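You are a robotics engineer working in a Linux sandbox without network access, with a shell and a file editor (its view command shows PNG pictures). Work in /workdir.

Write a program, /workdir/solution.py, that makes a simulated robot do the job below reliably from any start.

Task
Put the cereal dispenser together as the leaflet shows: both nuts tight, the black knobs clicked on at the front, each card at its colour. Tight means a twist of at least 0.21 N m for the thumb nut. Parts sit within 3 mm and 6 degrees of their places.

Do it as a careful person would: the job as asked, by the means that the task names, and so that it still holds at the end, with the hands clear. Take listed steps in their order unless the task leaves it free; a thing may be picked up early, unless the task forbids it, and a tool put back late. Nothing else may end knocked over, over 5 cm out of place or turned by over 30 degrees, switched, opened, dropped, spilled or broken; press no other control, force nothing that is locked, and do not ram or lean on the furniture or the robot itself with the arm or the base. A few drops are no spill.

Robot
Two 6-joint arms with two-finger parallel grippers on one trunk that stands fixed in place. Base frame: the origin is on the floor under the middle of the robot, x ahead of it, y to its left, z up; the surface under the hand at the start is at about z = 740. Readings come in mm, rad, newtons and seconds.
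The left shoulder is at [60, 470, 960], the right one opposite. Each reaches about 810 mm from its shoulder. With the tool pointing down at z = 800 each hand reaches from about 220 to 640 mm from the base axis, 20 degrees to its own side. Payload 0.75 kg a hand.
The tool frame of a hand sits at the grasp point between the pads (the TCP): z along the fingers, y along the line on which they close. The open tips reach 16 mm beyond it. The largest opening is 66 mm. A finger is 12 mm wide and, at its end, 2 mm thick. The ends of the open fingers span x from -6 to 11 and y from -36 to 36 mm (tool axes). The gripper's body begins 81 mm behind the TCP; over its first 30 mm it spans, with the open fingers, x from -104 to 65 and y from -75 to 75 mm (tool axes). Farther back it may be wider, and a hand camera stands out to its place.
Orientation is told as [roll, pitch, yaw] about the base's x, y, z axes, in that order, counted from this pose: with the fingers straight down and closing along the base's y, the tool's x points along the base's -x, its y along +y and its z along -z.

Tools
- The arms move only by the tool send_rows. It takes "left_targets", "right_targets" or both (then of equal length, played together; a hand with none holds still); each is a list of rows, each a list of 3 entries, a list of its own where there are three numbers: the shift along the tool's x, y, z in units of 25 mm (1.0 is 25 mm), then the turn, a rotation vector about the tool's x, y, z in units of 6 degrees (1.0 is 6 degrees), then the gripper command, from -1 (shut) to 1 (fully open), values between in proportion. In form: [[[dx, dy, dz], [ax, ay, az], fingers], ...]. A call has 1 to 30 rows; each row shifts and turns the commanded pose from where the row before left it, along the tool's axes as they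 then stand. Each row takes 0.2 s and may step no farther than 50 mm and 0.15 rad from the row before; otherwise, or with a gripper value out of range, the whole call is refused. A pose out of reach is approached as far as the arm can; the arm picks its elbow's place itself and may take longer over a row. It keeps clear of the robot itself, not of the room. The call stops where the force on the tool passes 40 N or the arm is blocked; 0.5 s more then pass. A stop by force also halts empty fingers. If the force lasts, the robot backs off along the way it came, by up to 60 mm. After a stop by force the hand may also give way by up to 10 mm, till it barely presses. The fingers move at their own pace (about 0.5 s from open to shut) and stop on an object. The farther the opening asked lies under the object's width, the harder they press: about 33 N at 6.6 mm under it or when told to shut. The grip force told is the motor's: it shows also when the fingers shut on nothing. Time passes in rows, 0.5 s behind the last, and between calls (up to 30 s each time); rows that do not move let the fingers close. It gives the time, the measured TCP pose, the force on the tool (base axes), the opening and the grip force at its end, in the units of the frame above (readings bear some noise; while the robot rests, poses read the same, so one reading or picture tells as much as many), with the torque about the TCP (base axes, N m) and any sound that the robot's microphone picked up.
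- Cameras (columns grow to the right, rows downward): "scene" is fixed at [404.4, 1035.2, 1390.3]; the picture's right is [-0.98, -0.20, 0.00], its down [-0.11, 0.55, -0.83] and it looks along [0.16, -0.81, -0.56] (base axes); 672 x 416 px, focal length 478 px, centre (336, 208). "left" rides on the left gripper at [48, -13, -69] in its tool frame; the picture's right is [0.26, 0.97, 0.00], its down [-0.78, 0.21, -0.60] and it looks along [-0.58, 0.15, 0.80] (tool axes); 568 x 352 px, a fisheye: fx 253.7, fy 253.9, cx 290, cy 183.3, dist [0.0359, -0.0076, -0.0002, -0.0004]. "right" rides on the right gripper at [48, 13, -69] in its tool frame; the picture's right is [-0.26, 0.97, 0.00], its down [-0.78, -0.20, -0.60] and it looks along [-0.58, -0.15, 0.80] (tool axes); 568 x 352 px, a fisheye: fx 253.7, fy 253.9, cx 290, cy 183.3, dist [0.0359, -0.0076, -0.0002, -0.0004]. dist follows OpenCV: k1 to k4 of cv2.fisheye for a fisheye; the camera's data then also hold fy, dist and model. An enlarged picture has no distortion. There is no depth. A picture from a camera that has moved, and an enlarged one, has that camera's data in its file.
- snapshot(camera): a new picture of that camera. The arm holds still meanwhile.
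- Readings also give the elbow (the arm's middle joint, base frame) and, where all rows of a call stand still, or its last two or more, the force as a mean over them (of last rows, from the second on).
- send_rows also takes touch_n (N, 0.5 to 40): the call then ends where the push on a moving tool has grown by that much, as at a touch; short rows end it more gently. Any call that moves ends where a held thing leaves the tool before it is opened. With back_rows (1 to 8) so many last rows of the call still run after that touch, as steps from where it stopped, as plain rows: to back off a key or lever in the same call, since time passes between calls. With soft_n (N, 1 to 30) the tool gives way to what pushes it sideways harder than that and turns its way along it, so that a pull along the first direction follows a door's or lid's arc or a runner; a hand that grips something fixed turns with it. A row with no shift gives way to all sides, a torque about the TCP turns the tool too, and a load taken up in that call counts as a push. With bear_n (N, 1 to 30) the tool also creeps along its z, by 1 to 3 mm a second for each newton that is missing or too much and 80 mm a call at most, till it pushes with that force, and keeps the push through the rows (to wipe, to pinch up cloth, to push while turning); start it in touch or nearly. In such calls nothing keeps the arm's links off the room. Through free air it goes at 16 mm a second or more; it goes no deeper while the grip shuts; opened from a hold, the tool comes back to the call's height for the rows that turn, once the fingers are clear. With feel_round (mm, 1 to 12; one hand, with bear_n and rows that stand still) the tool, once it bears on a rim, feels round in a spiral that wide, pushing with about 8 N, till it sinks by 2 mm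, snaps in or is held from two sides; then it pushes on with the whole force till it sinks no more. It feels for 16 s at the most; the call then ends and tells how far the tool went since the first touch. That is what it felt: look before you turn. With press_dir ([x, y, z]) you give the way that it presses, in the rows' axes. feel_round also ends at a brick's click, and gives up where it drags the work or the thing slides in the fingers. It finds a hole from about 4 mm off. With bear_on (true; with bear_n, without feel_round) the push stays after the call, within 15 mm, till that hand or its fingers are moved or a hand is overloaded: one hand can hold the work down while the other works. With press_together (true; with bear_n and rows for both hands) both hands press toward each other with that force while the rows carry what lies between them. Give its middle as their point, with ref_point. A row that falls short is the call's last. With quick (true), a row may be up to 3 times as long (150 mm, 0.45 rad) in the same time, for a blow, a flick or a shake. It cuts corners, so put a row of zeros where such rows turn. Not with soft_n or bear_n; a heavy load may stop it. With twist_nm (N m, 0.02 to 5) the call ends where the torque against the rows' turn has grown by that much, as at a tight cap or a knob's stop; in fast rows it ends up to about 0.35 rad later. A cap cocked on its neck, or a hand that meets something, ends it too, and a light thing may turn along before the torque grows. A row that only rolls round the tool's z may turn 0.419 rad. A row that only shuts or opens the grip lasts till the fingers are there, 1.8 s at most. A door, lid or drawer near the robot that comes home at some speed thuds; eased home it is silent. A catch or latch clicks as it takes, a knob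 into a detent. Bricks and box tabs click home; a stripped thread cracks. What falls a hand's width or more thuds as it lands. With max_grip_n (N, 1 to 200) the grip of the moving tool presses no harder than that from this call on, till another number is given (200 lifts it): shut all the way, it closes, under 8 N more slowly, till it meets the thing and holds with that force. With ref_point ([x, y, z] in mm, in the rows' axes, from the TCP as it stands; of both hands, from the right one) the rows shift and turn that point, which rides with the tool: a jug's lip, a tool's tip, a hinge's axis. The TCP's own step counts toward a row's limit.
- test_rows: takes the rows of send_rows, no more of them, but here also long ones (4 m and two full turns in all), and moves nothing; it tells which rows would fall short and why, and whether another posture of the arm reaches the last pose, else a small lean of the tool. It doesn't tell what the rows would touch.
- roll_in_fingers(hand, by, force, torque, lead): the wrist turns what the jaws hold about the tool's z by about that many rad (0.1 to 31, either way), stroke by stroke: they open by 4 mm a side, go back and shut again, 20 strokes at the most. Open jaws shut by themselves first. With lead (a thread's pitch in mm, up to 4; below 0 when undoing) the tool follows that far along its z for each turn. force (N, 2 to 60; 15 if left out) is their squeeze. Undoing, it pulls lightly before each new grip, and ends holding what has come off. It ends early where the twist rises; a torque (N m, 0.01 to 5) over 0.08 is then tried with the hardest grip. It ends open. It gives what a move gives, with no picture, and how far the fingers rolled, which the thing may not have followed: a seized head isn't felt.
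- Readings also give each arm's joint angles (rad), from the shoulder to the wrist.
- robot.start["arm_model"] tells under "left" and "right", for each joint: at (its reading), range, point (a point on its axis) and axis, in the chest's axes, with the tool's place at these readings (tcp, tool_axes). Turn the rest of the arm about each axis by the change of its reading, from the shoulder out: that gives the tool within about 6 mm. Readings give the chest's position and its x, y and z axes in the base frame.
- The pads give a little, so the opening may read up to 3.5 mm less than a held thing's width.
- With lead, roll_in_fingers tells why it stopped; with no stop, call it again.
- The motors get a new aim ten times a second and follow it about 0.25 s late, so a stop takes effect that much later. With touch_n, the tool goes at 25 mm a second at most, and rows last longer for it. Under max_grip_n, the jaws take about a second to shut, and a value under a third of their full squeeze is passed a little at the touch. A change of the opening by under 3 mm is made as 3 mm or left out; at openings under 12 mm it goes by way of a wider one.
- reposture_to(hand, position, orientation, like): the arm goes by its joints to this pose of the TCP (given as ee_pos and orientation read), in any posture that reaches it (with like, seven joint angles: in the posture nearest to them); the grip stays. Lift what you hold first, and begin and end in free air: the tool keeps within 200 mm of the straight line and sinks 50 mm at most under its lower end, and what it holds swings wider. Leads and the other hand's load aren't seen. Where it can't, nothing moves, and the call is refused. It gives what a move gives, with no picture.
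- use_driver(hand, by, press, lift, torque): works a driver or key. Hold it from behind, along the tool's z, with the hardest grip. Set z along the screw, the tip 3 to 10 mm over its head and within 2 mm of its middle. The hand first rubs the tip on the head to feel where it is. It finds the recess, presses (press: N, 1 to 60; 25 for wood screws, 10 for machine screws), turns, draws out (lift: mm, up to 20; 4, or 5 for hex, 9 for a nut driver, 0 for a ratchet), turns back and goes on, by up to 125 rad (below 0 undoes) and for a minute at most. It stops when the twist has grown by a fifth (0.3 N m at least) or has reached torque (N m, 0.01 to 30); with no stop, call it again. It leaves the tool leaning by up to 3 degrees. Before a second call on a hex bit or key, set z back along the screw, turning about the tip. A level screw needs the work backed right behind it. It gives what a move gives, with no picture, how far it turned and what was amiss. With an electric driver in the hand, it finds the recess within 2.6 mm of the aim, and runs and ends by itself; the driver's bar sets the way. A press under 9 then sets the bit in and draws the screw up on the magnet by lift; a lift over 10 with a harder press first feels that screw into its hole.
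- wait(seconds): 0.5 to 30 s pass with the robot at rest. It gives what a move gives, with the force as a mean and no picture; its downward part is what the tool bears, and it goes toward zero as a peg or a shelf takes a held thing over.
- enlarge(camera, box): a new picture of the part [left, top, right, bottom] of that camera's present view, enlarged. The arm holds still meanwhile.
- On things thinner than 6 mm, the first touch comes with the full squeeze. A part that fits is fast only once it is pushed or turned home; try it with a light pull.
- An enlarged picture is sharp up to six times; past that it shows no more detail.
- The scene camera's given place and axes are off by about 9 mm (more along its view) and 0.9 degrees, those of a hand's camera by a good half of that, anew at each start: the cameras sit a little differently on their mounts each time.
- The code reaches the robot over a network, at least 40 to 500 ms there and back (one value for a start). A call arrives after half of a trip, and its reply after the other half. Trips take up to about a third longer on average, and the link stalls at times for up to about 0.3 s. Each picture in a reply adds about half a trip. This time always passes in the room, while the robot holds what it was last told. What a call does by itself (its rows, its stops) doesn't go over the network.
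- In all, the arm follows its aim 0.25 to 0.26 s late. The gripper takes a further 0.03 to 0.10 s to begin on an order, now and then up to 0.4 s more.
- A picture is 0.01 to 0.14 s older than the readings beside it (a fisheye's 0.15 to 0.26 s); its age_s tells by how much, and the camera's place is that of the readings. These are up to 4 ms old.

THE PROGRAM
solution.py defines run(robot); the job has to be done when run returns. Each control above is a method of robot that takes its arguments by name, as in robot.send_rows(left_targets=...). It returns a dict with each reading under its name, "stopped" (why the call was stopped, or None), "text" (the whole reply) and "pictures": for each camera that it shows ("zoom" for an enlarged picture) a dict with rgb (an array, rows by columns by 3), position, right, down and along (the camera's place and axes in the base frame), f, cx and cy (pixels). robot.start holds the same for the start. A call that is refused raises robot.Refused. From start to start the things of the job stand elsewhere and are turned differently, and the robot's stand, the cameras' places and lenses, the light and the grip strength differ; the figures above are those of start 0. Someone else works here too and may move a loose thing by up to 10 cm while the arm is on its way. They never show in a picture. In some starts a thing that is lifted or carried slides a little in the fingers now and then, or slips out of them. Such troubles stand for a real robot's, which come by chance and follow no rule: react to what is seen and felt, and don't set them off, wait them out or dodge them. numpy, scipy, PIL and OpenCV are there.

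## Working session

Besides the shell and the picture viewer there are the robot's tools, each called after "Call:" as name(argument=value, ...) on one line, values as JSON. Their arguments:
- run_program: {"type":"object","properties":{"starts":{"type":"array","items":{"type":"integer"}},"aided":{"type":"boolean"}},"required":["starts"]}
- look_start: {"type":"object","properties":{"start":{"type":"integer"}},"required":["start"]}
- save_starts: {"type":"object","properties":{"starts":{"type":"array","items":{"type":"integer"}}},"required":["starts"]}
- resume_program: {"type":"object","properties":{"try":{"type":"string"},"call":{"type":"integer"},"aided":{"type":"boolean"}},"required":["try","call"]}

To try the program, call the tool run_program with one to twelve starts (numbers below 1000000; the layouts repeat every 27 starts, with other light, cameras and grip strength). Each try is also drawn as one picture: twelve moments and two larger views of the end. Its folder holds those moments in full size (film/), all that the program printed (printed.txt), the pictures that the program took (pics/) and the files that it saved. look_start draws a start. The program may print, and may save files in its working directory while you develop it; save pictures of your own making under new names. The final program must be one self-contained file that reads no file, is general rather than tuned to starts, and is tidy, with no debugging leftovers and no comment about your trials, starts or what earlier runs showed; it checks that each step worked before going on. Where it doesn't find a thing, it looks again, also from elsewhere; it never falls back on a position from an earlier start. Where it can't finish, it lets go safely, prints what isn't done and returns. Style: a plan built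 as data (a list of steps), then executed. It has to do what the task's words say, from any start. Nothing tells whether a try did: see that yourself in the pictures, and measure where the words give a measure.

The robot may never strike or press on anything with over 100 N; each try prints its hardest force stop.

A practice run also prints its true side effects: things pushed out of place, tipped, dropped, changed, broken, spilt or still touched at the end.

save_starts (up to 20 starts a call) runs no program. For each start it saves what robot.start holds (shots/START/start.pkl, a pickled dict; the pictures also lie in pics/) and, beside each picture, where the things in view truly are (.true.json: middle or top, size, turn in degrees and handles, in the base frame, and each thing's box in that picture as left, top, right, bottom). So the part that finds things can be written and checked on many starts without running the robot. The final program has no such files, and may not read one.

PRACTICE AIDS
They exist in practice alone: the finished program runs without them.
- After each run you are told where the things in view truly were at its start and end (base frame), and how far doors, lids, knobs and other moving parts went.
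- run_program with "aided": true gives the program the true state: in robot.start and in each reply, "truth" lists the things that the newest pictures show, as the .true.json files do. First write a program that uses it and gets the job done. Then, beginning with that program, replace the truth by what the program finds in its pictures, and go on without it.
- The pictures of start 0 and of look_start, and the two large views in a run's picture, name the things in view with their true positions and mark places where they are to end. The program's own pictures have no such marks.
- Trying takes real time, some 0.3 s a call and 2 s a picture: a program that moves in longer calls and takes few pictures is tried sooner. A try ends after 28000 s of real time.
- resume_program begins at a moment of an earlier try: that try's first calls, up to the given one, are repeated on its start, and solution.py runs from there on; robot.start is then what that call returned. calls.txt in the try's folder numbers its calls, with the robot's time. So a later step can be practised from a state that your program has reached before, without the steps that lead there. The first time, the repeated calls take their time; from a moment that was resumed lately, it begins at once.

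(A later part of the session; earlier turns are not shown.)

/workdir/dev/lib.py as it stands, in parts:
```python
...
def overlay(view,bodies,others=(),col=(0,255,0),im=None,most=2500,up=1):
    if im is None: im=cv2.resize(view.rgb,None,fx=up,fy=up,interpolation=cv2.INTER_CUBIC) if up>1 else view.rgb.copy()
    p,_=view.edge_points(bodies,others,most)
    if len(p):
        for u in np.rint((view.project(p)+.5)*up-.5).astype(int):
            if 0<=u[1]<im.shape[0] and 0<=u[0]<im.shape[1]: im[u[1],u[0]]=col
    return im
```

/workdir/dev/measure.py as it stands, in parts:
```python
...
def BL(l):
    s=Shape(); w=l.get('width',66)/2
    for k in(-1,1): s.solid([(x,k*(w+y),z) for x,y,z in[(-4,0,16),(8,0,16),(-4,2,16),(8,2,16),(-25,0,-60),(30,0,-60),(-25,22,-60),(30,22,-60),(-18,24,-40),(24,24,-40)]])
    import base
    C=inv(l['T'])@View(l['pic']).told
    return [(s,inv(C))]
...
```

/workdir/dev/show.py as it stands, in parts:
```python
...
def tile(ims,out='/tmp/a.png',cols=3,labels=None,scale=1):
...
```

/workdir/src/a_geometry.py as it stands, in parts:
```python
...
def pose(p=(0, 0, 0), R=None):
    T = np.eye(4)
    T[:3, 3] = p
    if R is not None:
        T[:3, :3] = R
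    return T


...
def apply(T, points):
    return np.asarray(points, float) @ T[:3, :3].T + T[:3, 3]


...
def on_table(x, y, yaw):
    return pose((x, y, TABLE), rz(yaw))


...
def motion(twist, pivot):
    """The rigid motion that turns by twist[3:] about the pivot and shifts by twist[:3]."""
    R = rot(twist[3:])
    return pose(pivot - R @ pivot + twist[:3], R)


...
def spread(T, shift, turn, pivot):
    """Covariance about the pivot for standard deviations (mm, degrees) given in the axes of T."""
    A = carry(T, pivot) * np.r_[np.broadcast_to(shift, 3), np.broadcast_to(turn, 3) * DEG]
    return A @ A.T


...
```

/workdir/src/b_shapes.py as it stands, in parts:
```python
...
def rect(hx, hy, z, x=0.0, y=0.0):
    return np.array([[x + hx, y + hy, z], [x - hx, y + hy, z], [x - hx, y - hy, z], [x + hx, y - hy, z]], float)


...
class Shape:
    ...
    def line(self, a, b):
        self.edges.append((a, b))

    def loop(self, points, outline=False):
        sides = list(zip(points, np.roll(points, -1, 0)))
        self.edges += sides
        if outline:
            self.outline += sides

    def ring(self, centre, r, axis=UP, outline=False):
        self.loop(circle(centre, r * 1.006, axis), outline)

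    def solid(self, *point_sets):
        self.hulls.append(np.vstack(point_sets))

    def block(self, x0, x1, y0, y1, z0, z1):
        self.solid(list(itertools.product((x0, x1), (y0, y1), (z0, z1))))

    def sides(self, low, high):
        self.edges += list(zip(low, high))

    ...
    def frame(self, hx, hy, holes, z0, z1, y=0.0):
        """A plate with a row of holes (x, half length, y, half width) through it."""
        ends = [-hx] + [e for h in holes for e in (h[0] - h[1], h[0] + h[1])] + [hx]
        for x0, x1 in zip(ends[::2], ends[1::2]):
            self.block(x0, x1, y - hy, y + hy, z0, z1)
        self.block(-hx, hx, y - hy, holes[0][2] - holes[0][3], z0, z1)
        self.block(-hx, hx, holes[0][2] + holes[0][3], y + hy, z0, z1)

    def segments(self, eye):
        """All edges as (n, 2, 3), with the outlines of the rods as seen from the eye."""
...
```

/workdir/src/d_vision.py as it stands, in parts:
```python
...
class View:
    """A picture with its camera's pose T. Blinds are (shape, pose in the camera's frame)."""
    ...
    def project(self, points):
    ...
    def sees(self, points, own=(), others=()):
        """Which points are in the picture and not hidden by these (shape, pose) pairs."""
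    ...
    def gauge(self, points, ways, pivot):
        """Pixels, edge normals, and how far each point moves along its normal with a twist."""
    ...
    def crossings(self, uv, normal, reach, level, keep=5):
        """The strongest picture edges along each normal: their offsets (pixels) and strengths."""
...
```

View /tmp/a.png

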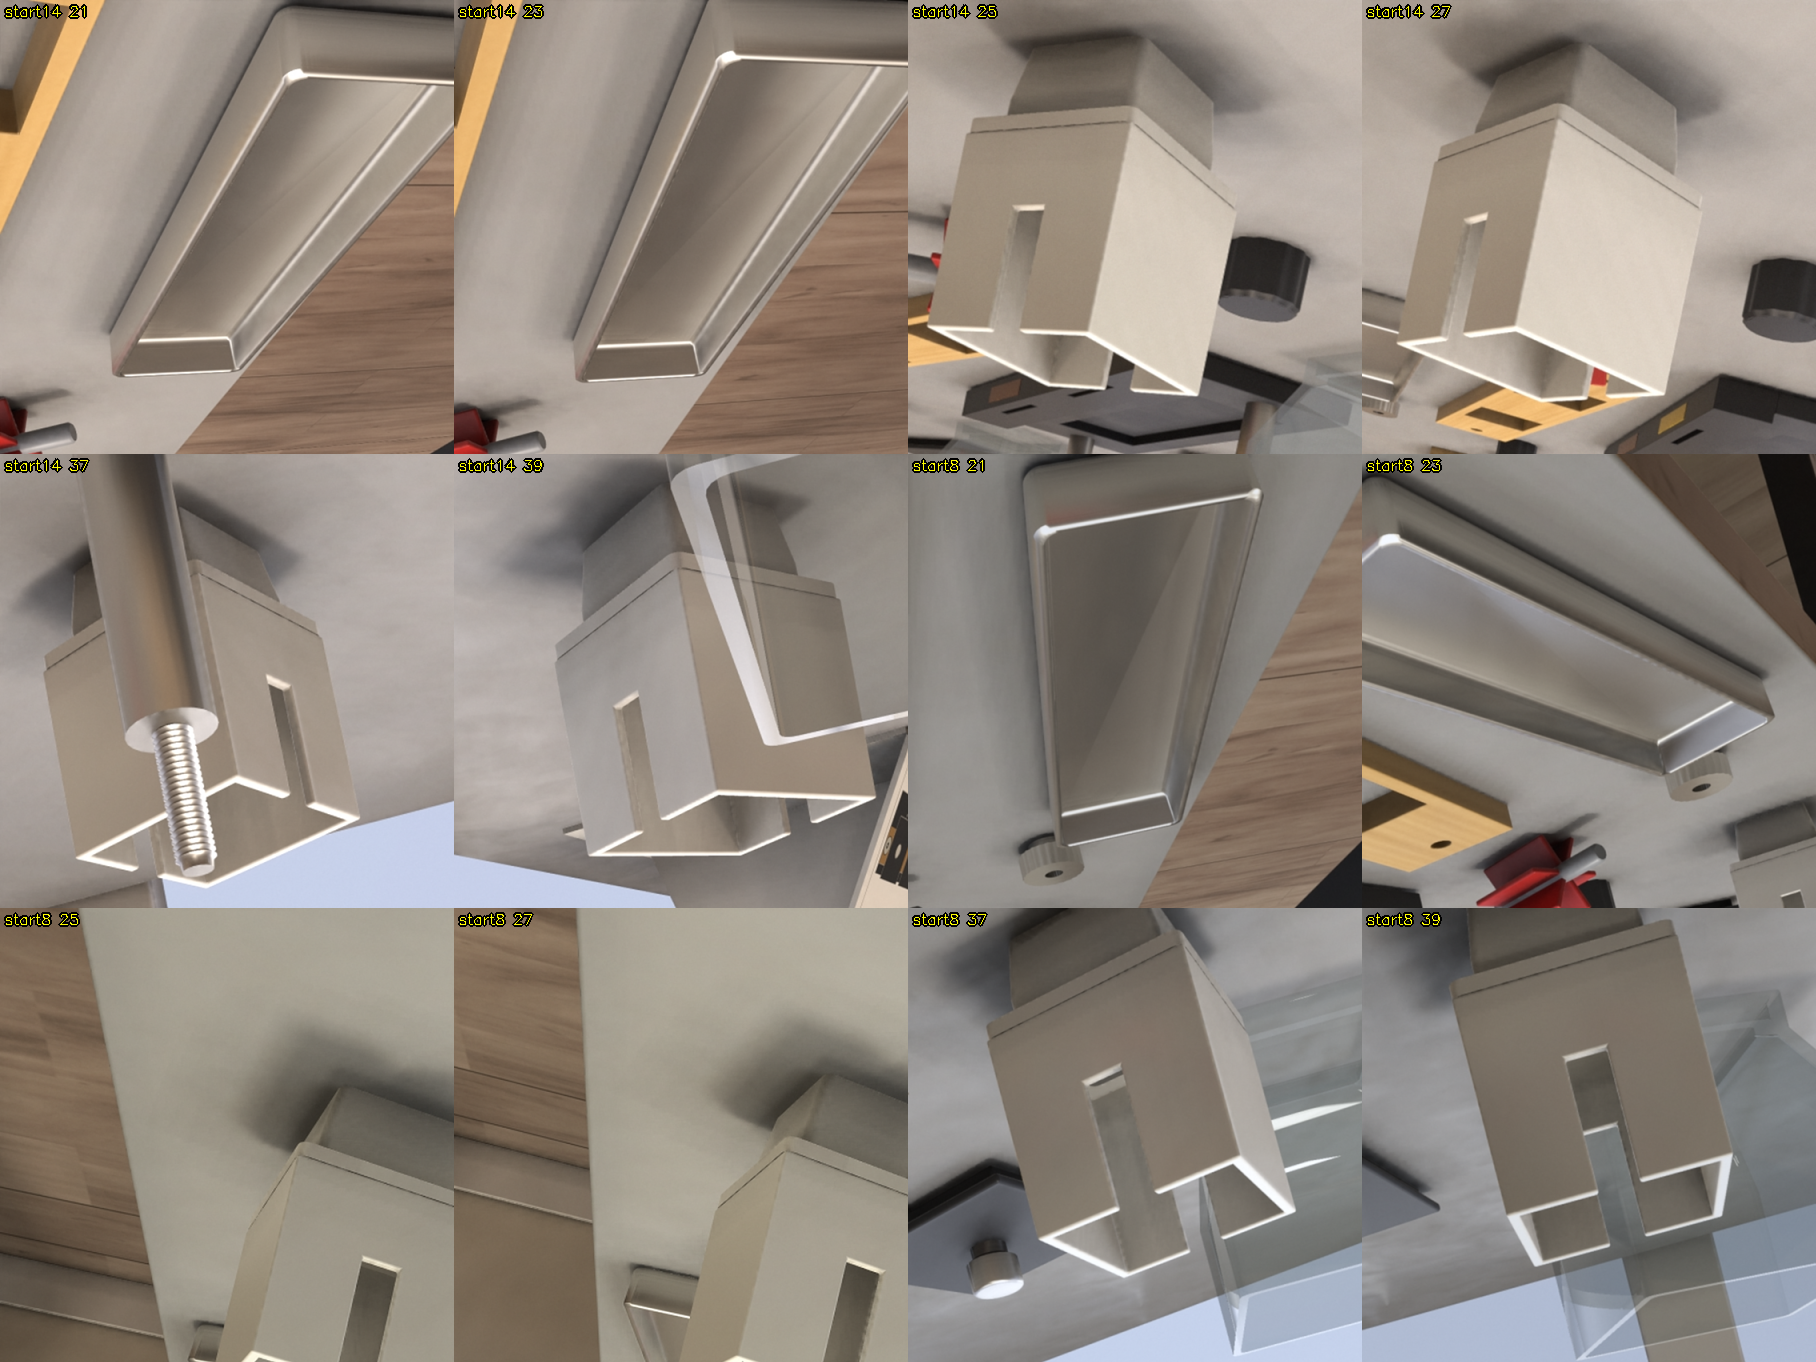

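```bash
cd /workdir/dev && cat > m8.py <<'E'
import measure
from measure import *
def data8(name):
    out=[]
    for run in ['008_start14','008_start8']:
        L,T=pickle.load(open(f'/workdir/runs/{run}/log.pkl','rb'))
        for k,l in enumerate(L):
            if 'dist' in l['pic'] or l['tag']!=name: continue
            v=View(l['pic'],blinds=BL(l))
            t=min([t for t in T if t['name']==name],key=lambda t:norm(v.project(np.array(t['centre']))-284))
            out.append((v,on_table(*t['centre'][:2],t['yaw']*DEG),l))
    return out
def posed(name,sh,keep=None):
    D=[]
    for v,T,l in data8(name):
        c=T[:3,3]; C=v.T[:3,3]
        cov=spread(pose(C),6,2.5,c)+spread(T,2,1,c)
        best=None
        rng=np.random.default_rng(0)
        for k in range(14):
            tw=rng.multivariate_normal(np.zeros(6),cov) if k else np.zeros(6)
            T0=motion(tw,c)@T
            r=fit([v],[(sh,T0)],c,cov*.4); T0=r.move@T0
            r=fit([v],[(sh,T0)],c,spread(T,2,1.5,c)); T0=r.move@T0
            if best is None or r.match*min(1,r.count/200)>best[2]: best=[v,T0,r.match*min(1,r.count/200)]
        D.append(best)
    return D
def chute2(p):
    s=Shape(); o=29;i=p['i'];H=84;w=p['w'];z0=p['z0'];zs=p['zs']
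    for k in(-1,1):
        for r in(o,i):
            s.line((k*r,-r,H),(k*r,r,H)); s.outline.append(s.edges[-1])
            for m in(-1,1):
                s.line((m*w,k*r,H),(m*r,k*r,H)); s.outline.append(s.edges[-1]); s.line((m*w,k*r,H),(m*w,k*r,zs))
            s.line((-w,k*r,zs),(w,k*r,zs))
        s.block(k*i,k*o,-o,o,z0,H); s.block(-o,o,k*i,k*o,z0,zs)
        for m in(-1,1): s.block(m*w,m*o,k*i,k*o,z0,H); s.line((m*w,k*i,H),(m*w,k*o,H))
    s.loop(rect(o,o,z0)); s.loop(rect(o,o,p['zl'])); s.sides(rect(o,o,z0),rect(o,o,H)); s.loop(rect(p['b'],p['b'],0)); 
    s.sides(rect(p['b']-.6,p['b']-.6,0),rect(p['t']-.6,p['t']-.6,p['zt'])); s.sides(rect(p['t']-.6,p['t']-.6,p['zt']),rect(p['t']-.6,p['t']-.6,z0))
    s.solid(rect(p['b'],p['b'],0),rect(p['t'],p['t'],p['zt']),rect(p['t'],p['t'],z0)); s.block(-o,o,-o,o,z0,z0+4); return s
if __name__=='__main__':
    p=dict(i=26,w=5.5,z0=22,zl=26,zs=50,b=18.5,t=22.5,zt=14)
    sh=chute2(p); D=posed('cereal chute',sh); pickle.dump([(d[1],d[2]) for d in D],open('/tmp/ch.pkl','wb'))
    D.sort(key=lambda d:-d[2]); print([round(d[2],2) for d in D])
    tile([overlay(v,[(sh,T)]) for v,T,m in D[:6]],'/tmp/a.png',3)
E
python m8.py
```

```text
[0.62, 0.6, 0.57, 0.53, 0.53, 0.52, 0.5, 0.2]
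```

View /tmp/a.png

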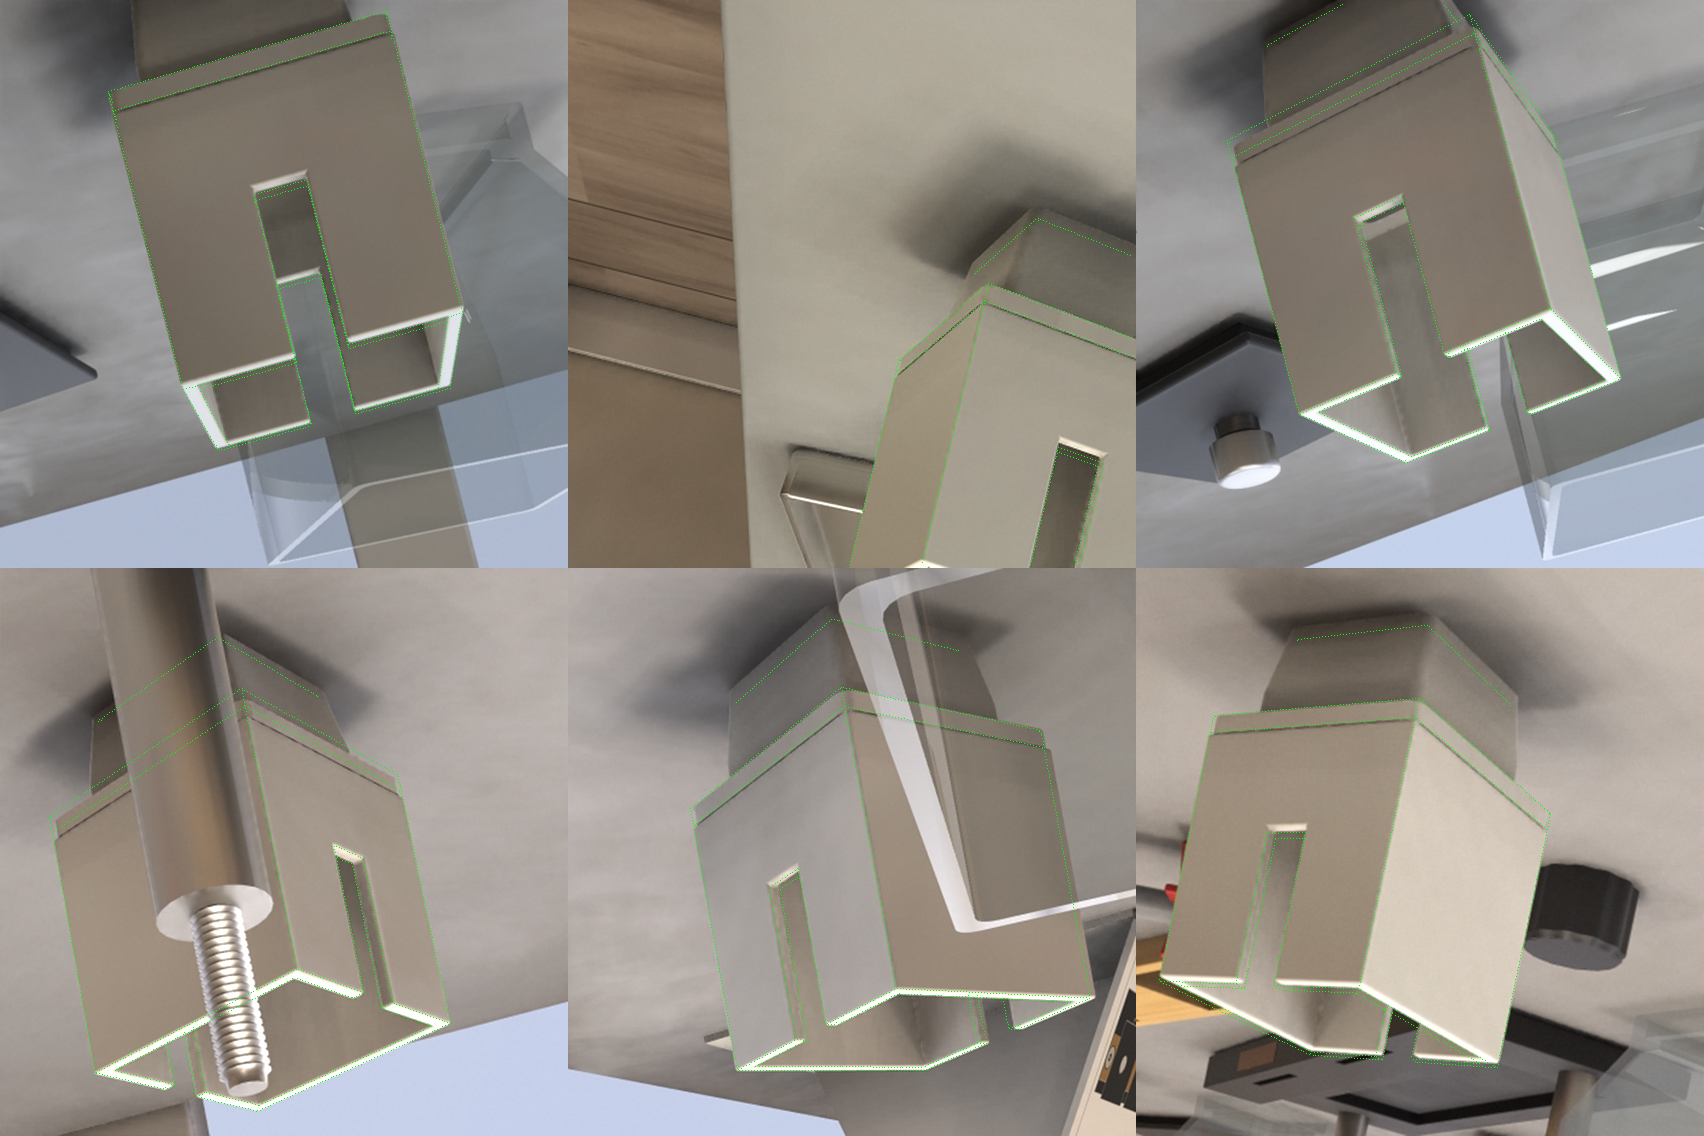

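```bash
cd /workdir/dev && cat >> m8.py <<'E'
def refine(f,p,D,its=8,fix=(),w0=1.2):
    p=dict(p); keys=[k for k in p if k not in fix]
    for it in range(its):
        H=np.eye(len(keys))*.02; g=np.zeros(len(keys)); sh=f(p); shs=[f({**p,k:p[k]+.01}) for k in keys]
        med=np.median([d[2] for d in D])
        for d in D:
            v,T,m=d; c=T[:3,3]
            r=fit([v],[(sh,T)],c,spread(T,1.5,1.5,c)); T=d[1]=r.move@T; d[2]=r.match
            if r.match<.8*med: continue
            eye=apply(inv(T),v.T[:3,3]); S=sh.segments(eye); dS=[(x.segments(eye)-S)/.01 for x in shs]
            ln=norm(S[:,1]-S[:,0],axis=1); e=np.concatenate([[i]*max(1,int(l/3)) for i,l in enumerate(ln)]); fr=np.concatenate([(np.arange(max(1,int(l/3)))+.5)/max(1,int(l/3)) for l in ln])[:,None]
            P=apply(T,S[e,0]*(1-fr)+S[e,1]*fr); ok=v.sees(P,[(sh,T)]); e,fr,P=e[ok],fr[ok],P[ok]
            W=(S[e,1]-S[e,0])@T[:3,:3].T; uv,n,J=v.gauge(P,W,c)
            Jp=np.array([(((x[e,0]*(1-fr)+x[e,1]*fr)@T[:3,:3].T)*J[:,:3]).sum(1) for x in dS]).T
            off,st=v.crossings(uv,n,18,0); px=norm(J[:,:3],axis=1); wd=np.hypot(.7,px*max(.2,w0*.6**it))
            w=(st*np.exp(-.5*(off/wd[:,None])**2))**2; tot=w.sum(1); pull=(w*off).sum(1)/(tot+1e-9); w=tot/(tot+.05)/np.hypot(1,.2*px)**2*.1
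            A=np.c_[J,Jp]; HH=(A.T*w)@A+np.diag([.02]*3+[200]*3+[0]*len(keys)); gg=(A.T*w)@pull
            K=np.linalg.solve(HH[:6,:6],HH[:6,6:]); H+=HH[6:,6:]-HH[6:,:6]@K; g+=gg[6:]-K.T@gg[:6]
        dp=np.linalg.solve(H,g)*1.2
        for k,x in zip(keys,dp): p[k]+=x
    print({k:round(float(x),1) for k,x in p.items()},'match',np.round(np.percentile([d[2] for d in D],[10,50,90]),2),len(D))
    return p
E
cat > m8b.py <<'E'
from m8 import *
p=dict(i=26,w=5.5,z0=23,zl=26.5,zs=48,b=20.5,t=22.5,zt=12)
D=posed('cereal chute',chute2(p))
p=refine(chute2,p,D,fix=('i','zt','t')); sh=chute2(p)
D.sort(key=lambda d:-d[2])
ims=[overlay(v,[(sh,T)]) for v,T,m in D[:3]]
def hop(p):
    s=Shape(True); o=48; H=98
    s.loop(rect(o,o,H),True); s.loop(rect(p['i'],p['i'],H),True); s.loop(rect(o,o,p['zs'])); s.sides(rect(o-.8,o-.8,p['zs']),rect(o-.8,o-.8,H))
    s.loop(rect(p['n'],p['n'],p['zn']),True); s.loop(rect(p['b'],p['b'],0),True); s.sides(rect(p['n']-.5,p['n']-.5,p['zn']),rect(o-.6,o-.6,p['zs'])); s.sides(rect(p['b']-.5,p['b']-.5,0),rect(p['n']-.5,p['n']-.5,p['zn']))
    s.block(-o,o,-o,o,0,H); return s
p=dict(i=45,zs=50,n=25,zn=12,b=24.5)
D=posed('cereal hopper',hop(p)); sh=hop(p)
D.sort(key=lambda d:-d[2]); print([round(d[2],2) for d in D])
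ims+=[overlay(v,[(sh,T)]) for v,T,m in D[:6]]
tile(ims,'/tmp/a.png',3)
E
sed -i "s/^if __name__=='__main__':/if 0:/" m8.py; python m8b.py
```

```text
{'i': 26.0, 'w': 5.5, 'z0': 23.9, 'zl': 27.8, 'zs': 49.8, 'b': 20.2, 't': 22.5, 'zt': 12.0} match [0.52 0.69 0.75] 8
[0.43, 0.42, 0.39, 0.38, 0.35, 0.33, 0.3, 0.17]
```

View /tmp/a.png

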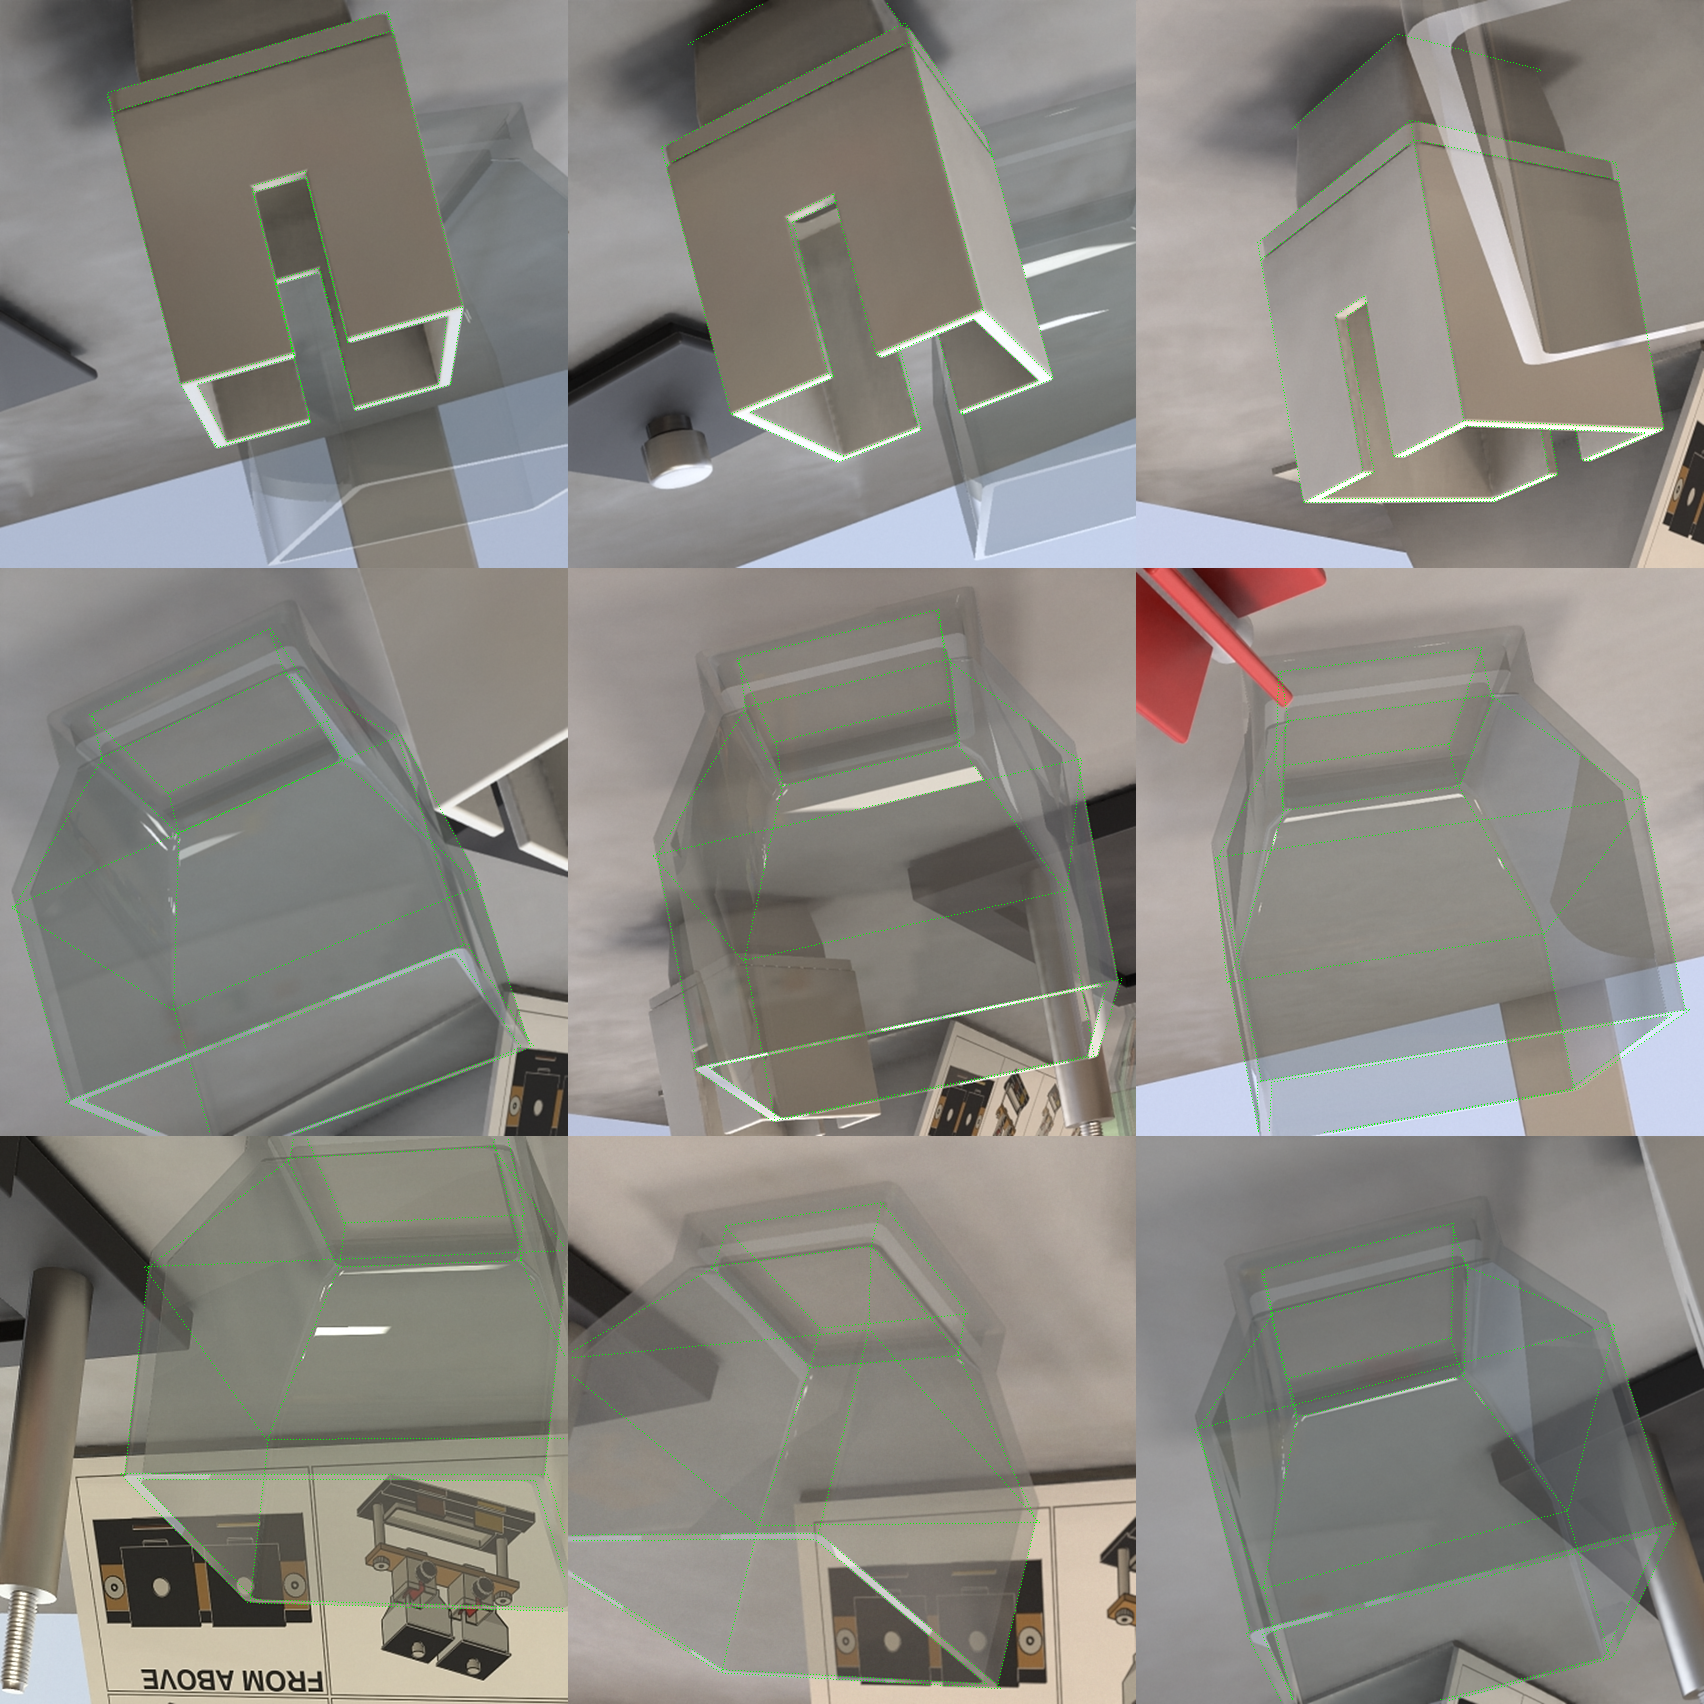

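```bash
cd /workdir/dev && cat > m8c.py <<'E'
from m8 import *
def hop(p):
    s=Shape(True); o=48; H=98
    s.loop(rect(o,o,H),True); s.loop(rect(p['i'],p['i'],H),True); s.sides(rect(o-.8,o-.8,p['zs']),rect(o-.8,o-.8,H))
    s.loop(rect(p['c'],p['c'],0),True); s.loop(rect(p['c'],p['c'],p['zc'])); s.loop(rect(p['n'],p['n'],p['zn'])); s.loop(rect(p['ci'],p['ci'],p['zn']))
    s.sides(rect(p['f'],p['f'],p['zc']),rect(o-.8,o-.8,p['zs'])); s.sides(rect(p['c']-.8,p['c']-.8,0),rect(p['c']-.8,p['c']-.8,p['zc']))
    s.block(-o,o,-o,o,0,H); return s
p=dict(i=45,zs=46,n=26,zn=10,c=32.5,zc=12,f=29,ci=29.6)
D=posed('cereal hopper',hop(p)); p=refine(hop,p,D,fix=('i',)); sh=hop(p)
D.sort(key=lambda d:-d[2]); print([round(d[2],2) for d in D])
def boost(im):
    m=cv2.GaussianBlur(im.astype(np.float32),(0,0),40); return np.clip((im-m)*4+128,0,255).astype(np.uint8)
ims=[overlay(v,[(sh,T)],im=boost(v.rgb),most=900) for v,T,m in D[:6]]
tile(ims,'/tmp/a.png',3)
E
python m8c.py
```

```text
{'i': 45.0, 'zs': 45.1, 'n': 26.3, 'zn': 9.6, 'c': 32.3, 'zc': 11.3, 'f': 29.2, 'ci': 29.2} match [0.33 0.4  0.43] 8
[0.44, 0.42, 0.41, 0.41, 0.39, 0.35, 0.34, 0.32]
```

View /tmp/a.png

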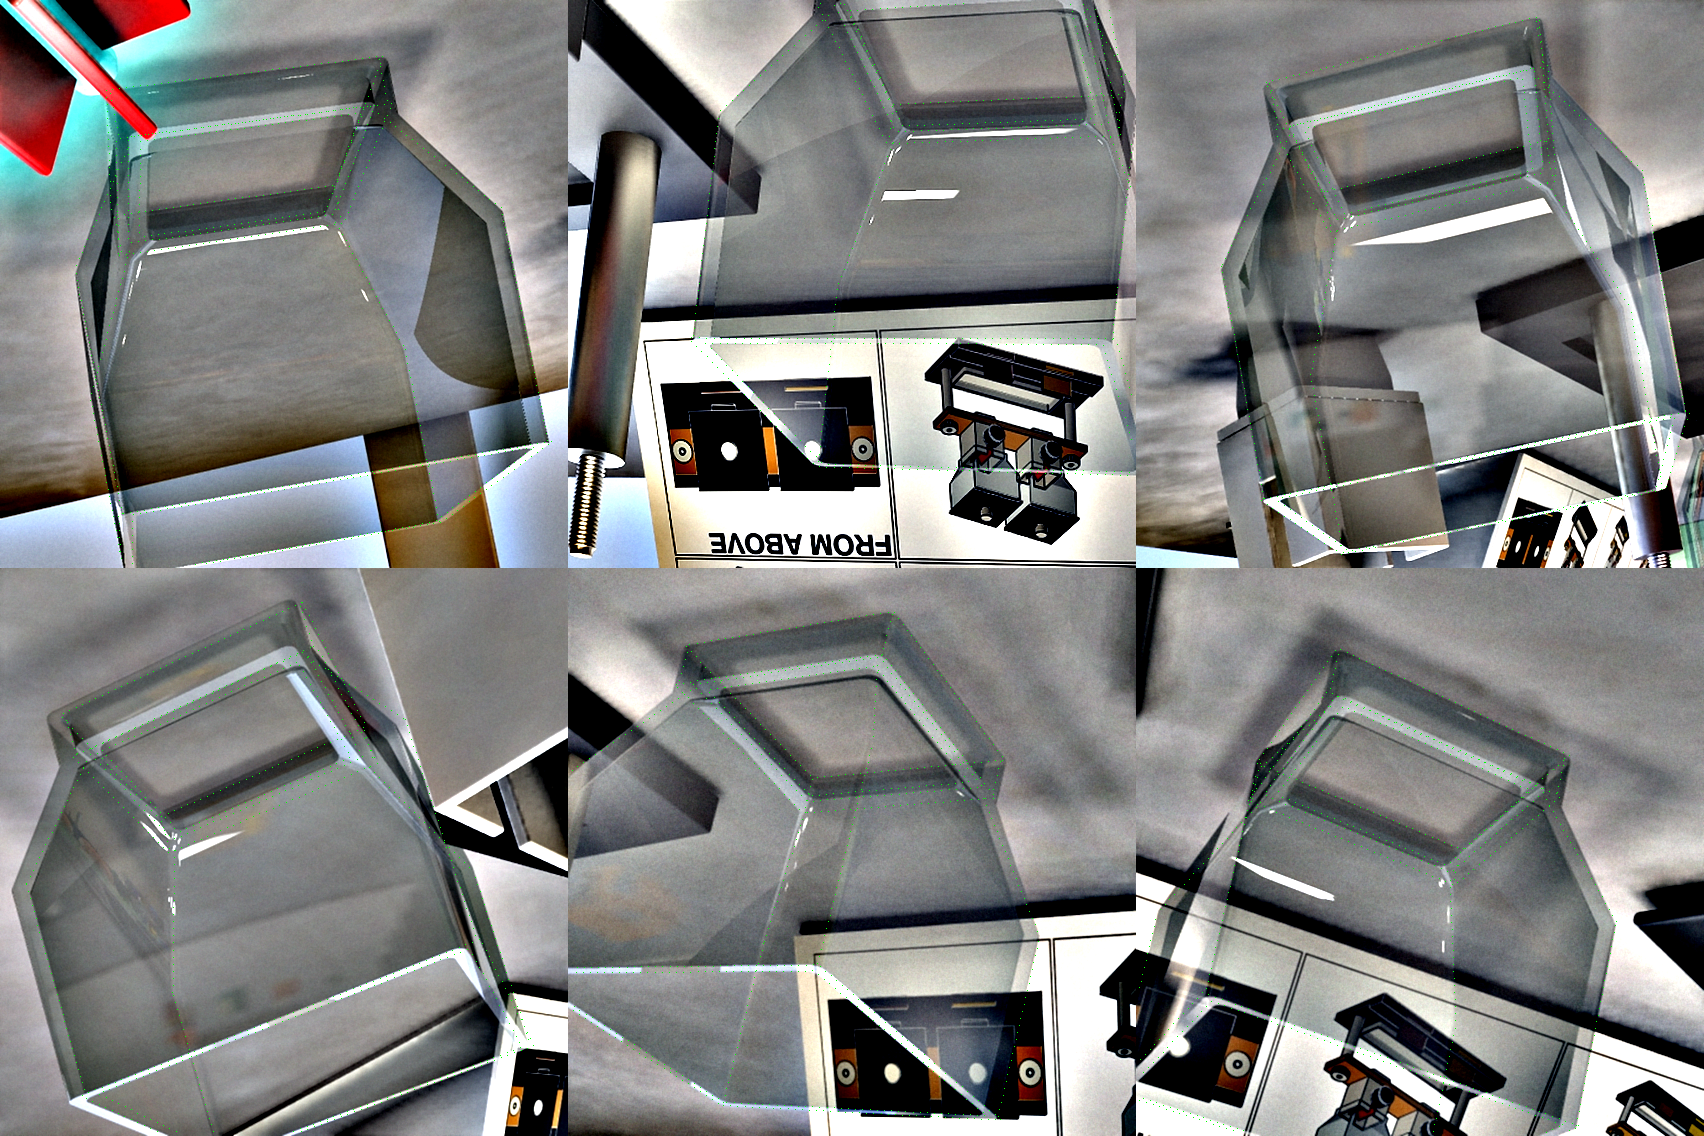

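```bash
cd /workdir/dev && cat > m8d.py <<'E'
from m8 import *
def pan(p):
    s=Shape(); s.loop(rect(100-p['o'],28-p['o'],p['H']),True); s.loop(rect(100-p['d'],28-p['d'],p['z0'])); s.loop(rect(100-p['e'],28-p['e'],p['zf']))
    s.frame(100,28,[(0,98.5,0,26.5)],0.5,17.4); return s
def nut(p):
    s=Shape(); s.rod((0,0,p['z0']),(0,0,15),14.2); s.ring((0,0,15),14.2,outline=True); s.ring((0,0,p['z0']),14.2); s.ring((0,0,15),p['ri'],outline=True); s.ring((0,0,0),p['rh']); s.rod((0,0,0),(0,0,p['z0']),p['rh']); return s
def lid(p):
    s=Shape(); s.loop(rect(50,50,p['z1']),True); s.loop(rect(50,50,p['z0'])); s.loop(rect(p['b'],p['b'],0)); s.block(-50,50,-50,50,p['z0'],p['z1']); s.block(-p['b'],p['b'],-p['b'],p['b'],0,p['z0'])
    s.rod((0,0,p['k0']),(0,0,p['k1']),p['r']); s.ring((0,0,p['k1']),p['r'],outline=True); s.ring((0,0,p['k0']),p['r']); s.ring((0,0,32),p['rt']); s.rod((0,0,p['z1']),(0,0,p['k0']),p['rs']); s.ring((0,0,p['z1']),p['rs']); return s
ims=[]
for name,f,p in(('crumb pan',pan,dict(o=.3,H=18,d=.5,z0=.5,e=2,zf=2)),('thumb nut',nut,dict(z0=4,ri=4.1,rh=8)),('hopper lid',lid,dict(z0=7,z1=11,b=44,k0=19,k1=30.5,r=11.8,rt=10,rs=7))):
    D=posed(name,f(p)); p=refine(f,p,D,fix=('H',)); sh=f(p); D.sort(key=lambda d:-d[2])
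    ims+=[overlay(v,[(sh,T)],most=900) for v,T,m in D[:3]]
tile(ims,'/tmp/a.png',3)
E
python m8d.py
```

```text
{'o': 0.5, 'H': 18.0, 'd': -0.5, 'z0': 2.5, 'e': 2.9, 'zf': 2.9} match [0.74 0.77 0.84] 4
{'z0': 5.3, 'ri': 4.1, 'rh': 8.3} match [0.28 0.52 0.78] 8
{'z0': 7.7, 'z1': 10.9, 'b': 43.0, 'k0': 18.7, 'k1': 32.0, 'r': 11.8, 'rt': 11.7, 'rs': 7.9} match [0.48 0.72 0.78] 8
```

View /tmp/a.png

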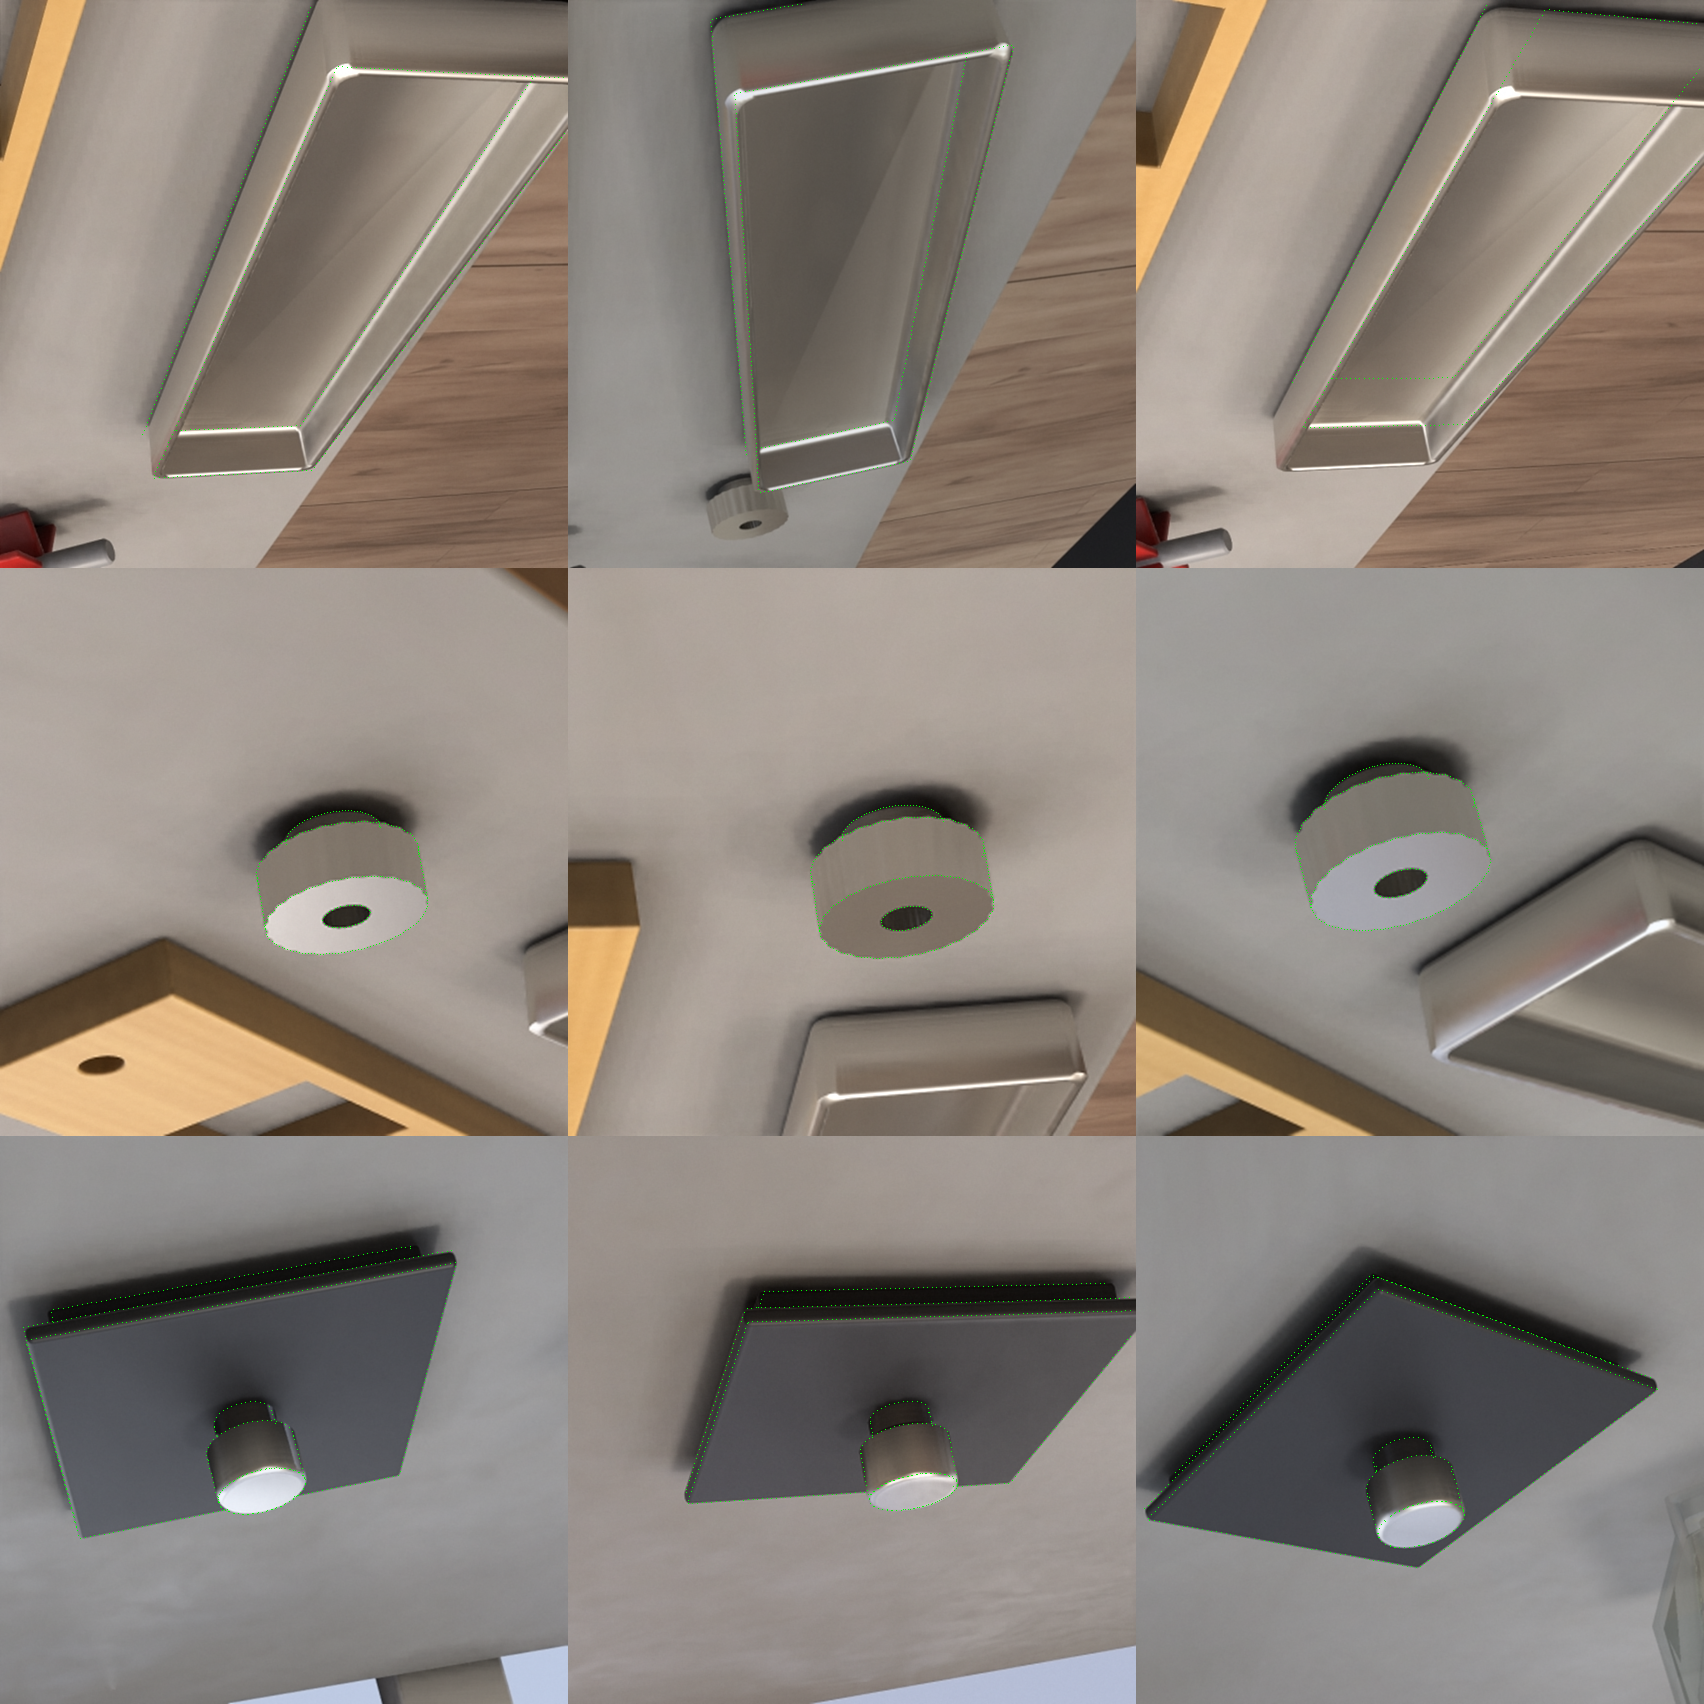

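```bash
cd /workdir/dev && cat > vf.py <<'E'
from measure import *
ims=[];lab=[]
L,T=pickle.load(open(f'/workdir/runs/008_start14/log.pkl','rb'))
for k,l in enumerate(L):
    if l['tag']!='fingers' or l['side']!='right': continue
    im=l['pic']['rgb']; im=(255*(im/255.)**.5).astype(np.uint8)
    ims.append(im); lab.append(f"{k} {l['side']} {l['width']}")
tile(ims[1::2][:3]+ims[0::2][:3],'/tmp/a.png',3,lab[1::2][:3]+lab[0::2][:3])
ims=[]
L,T=pickle.load(open(f'/workdir/runs/007_start12/log.pkl','rb'))
for k,l in enumerate(L):
    if l['tag']=='hand': im=l['pic']['rgb']; im=(255*(im/255.)**.5).astype(np.uint8); ims.append(im)
print(len(ims),[ (k,list(l.keys())) for k,l in enumerate(L) if l['tag']=='hand'][:2])
tile(ims[:8],'/tmp/b.png',4,None,.8)
E
python vf.py
```

```text
9 [(98, ['tag', 'side', 'q', 'T', 'cmd', 'pic', 'width']), (99, ['tag', 'side', 'q', 'T', 'cmd', 'pic', 'width'])]
```

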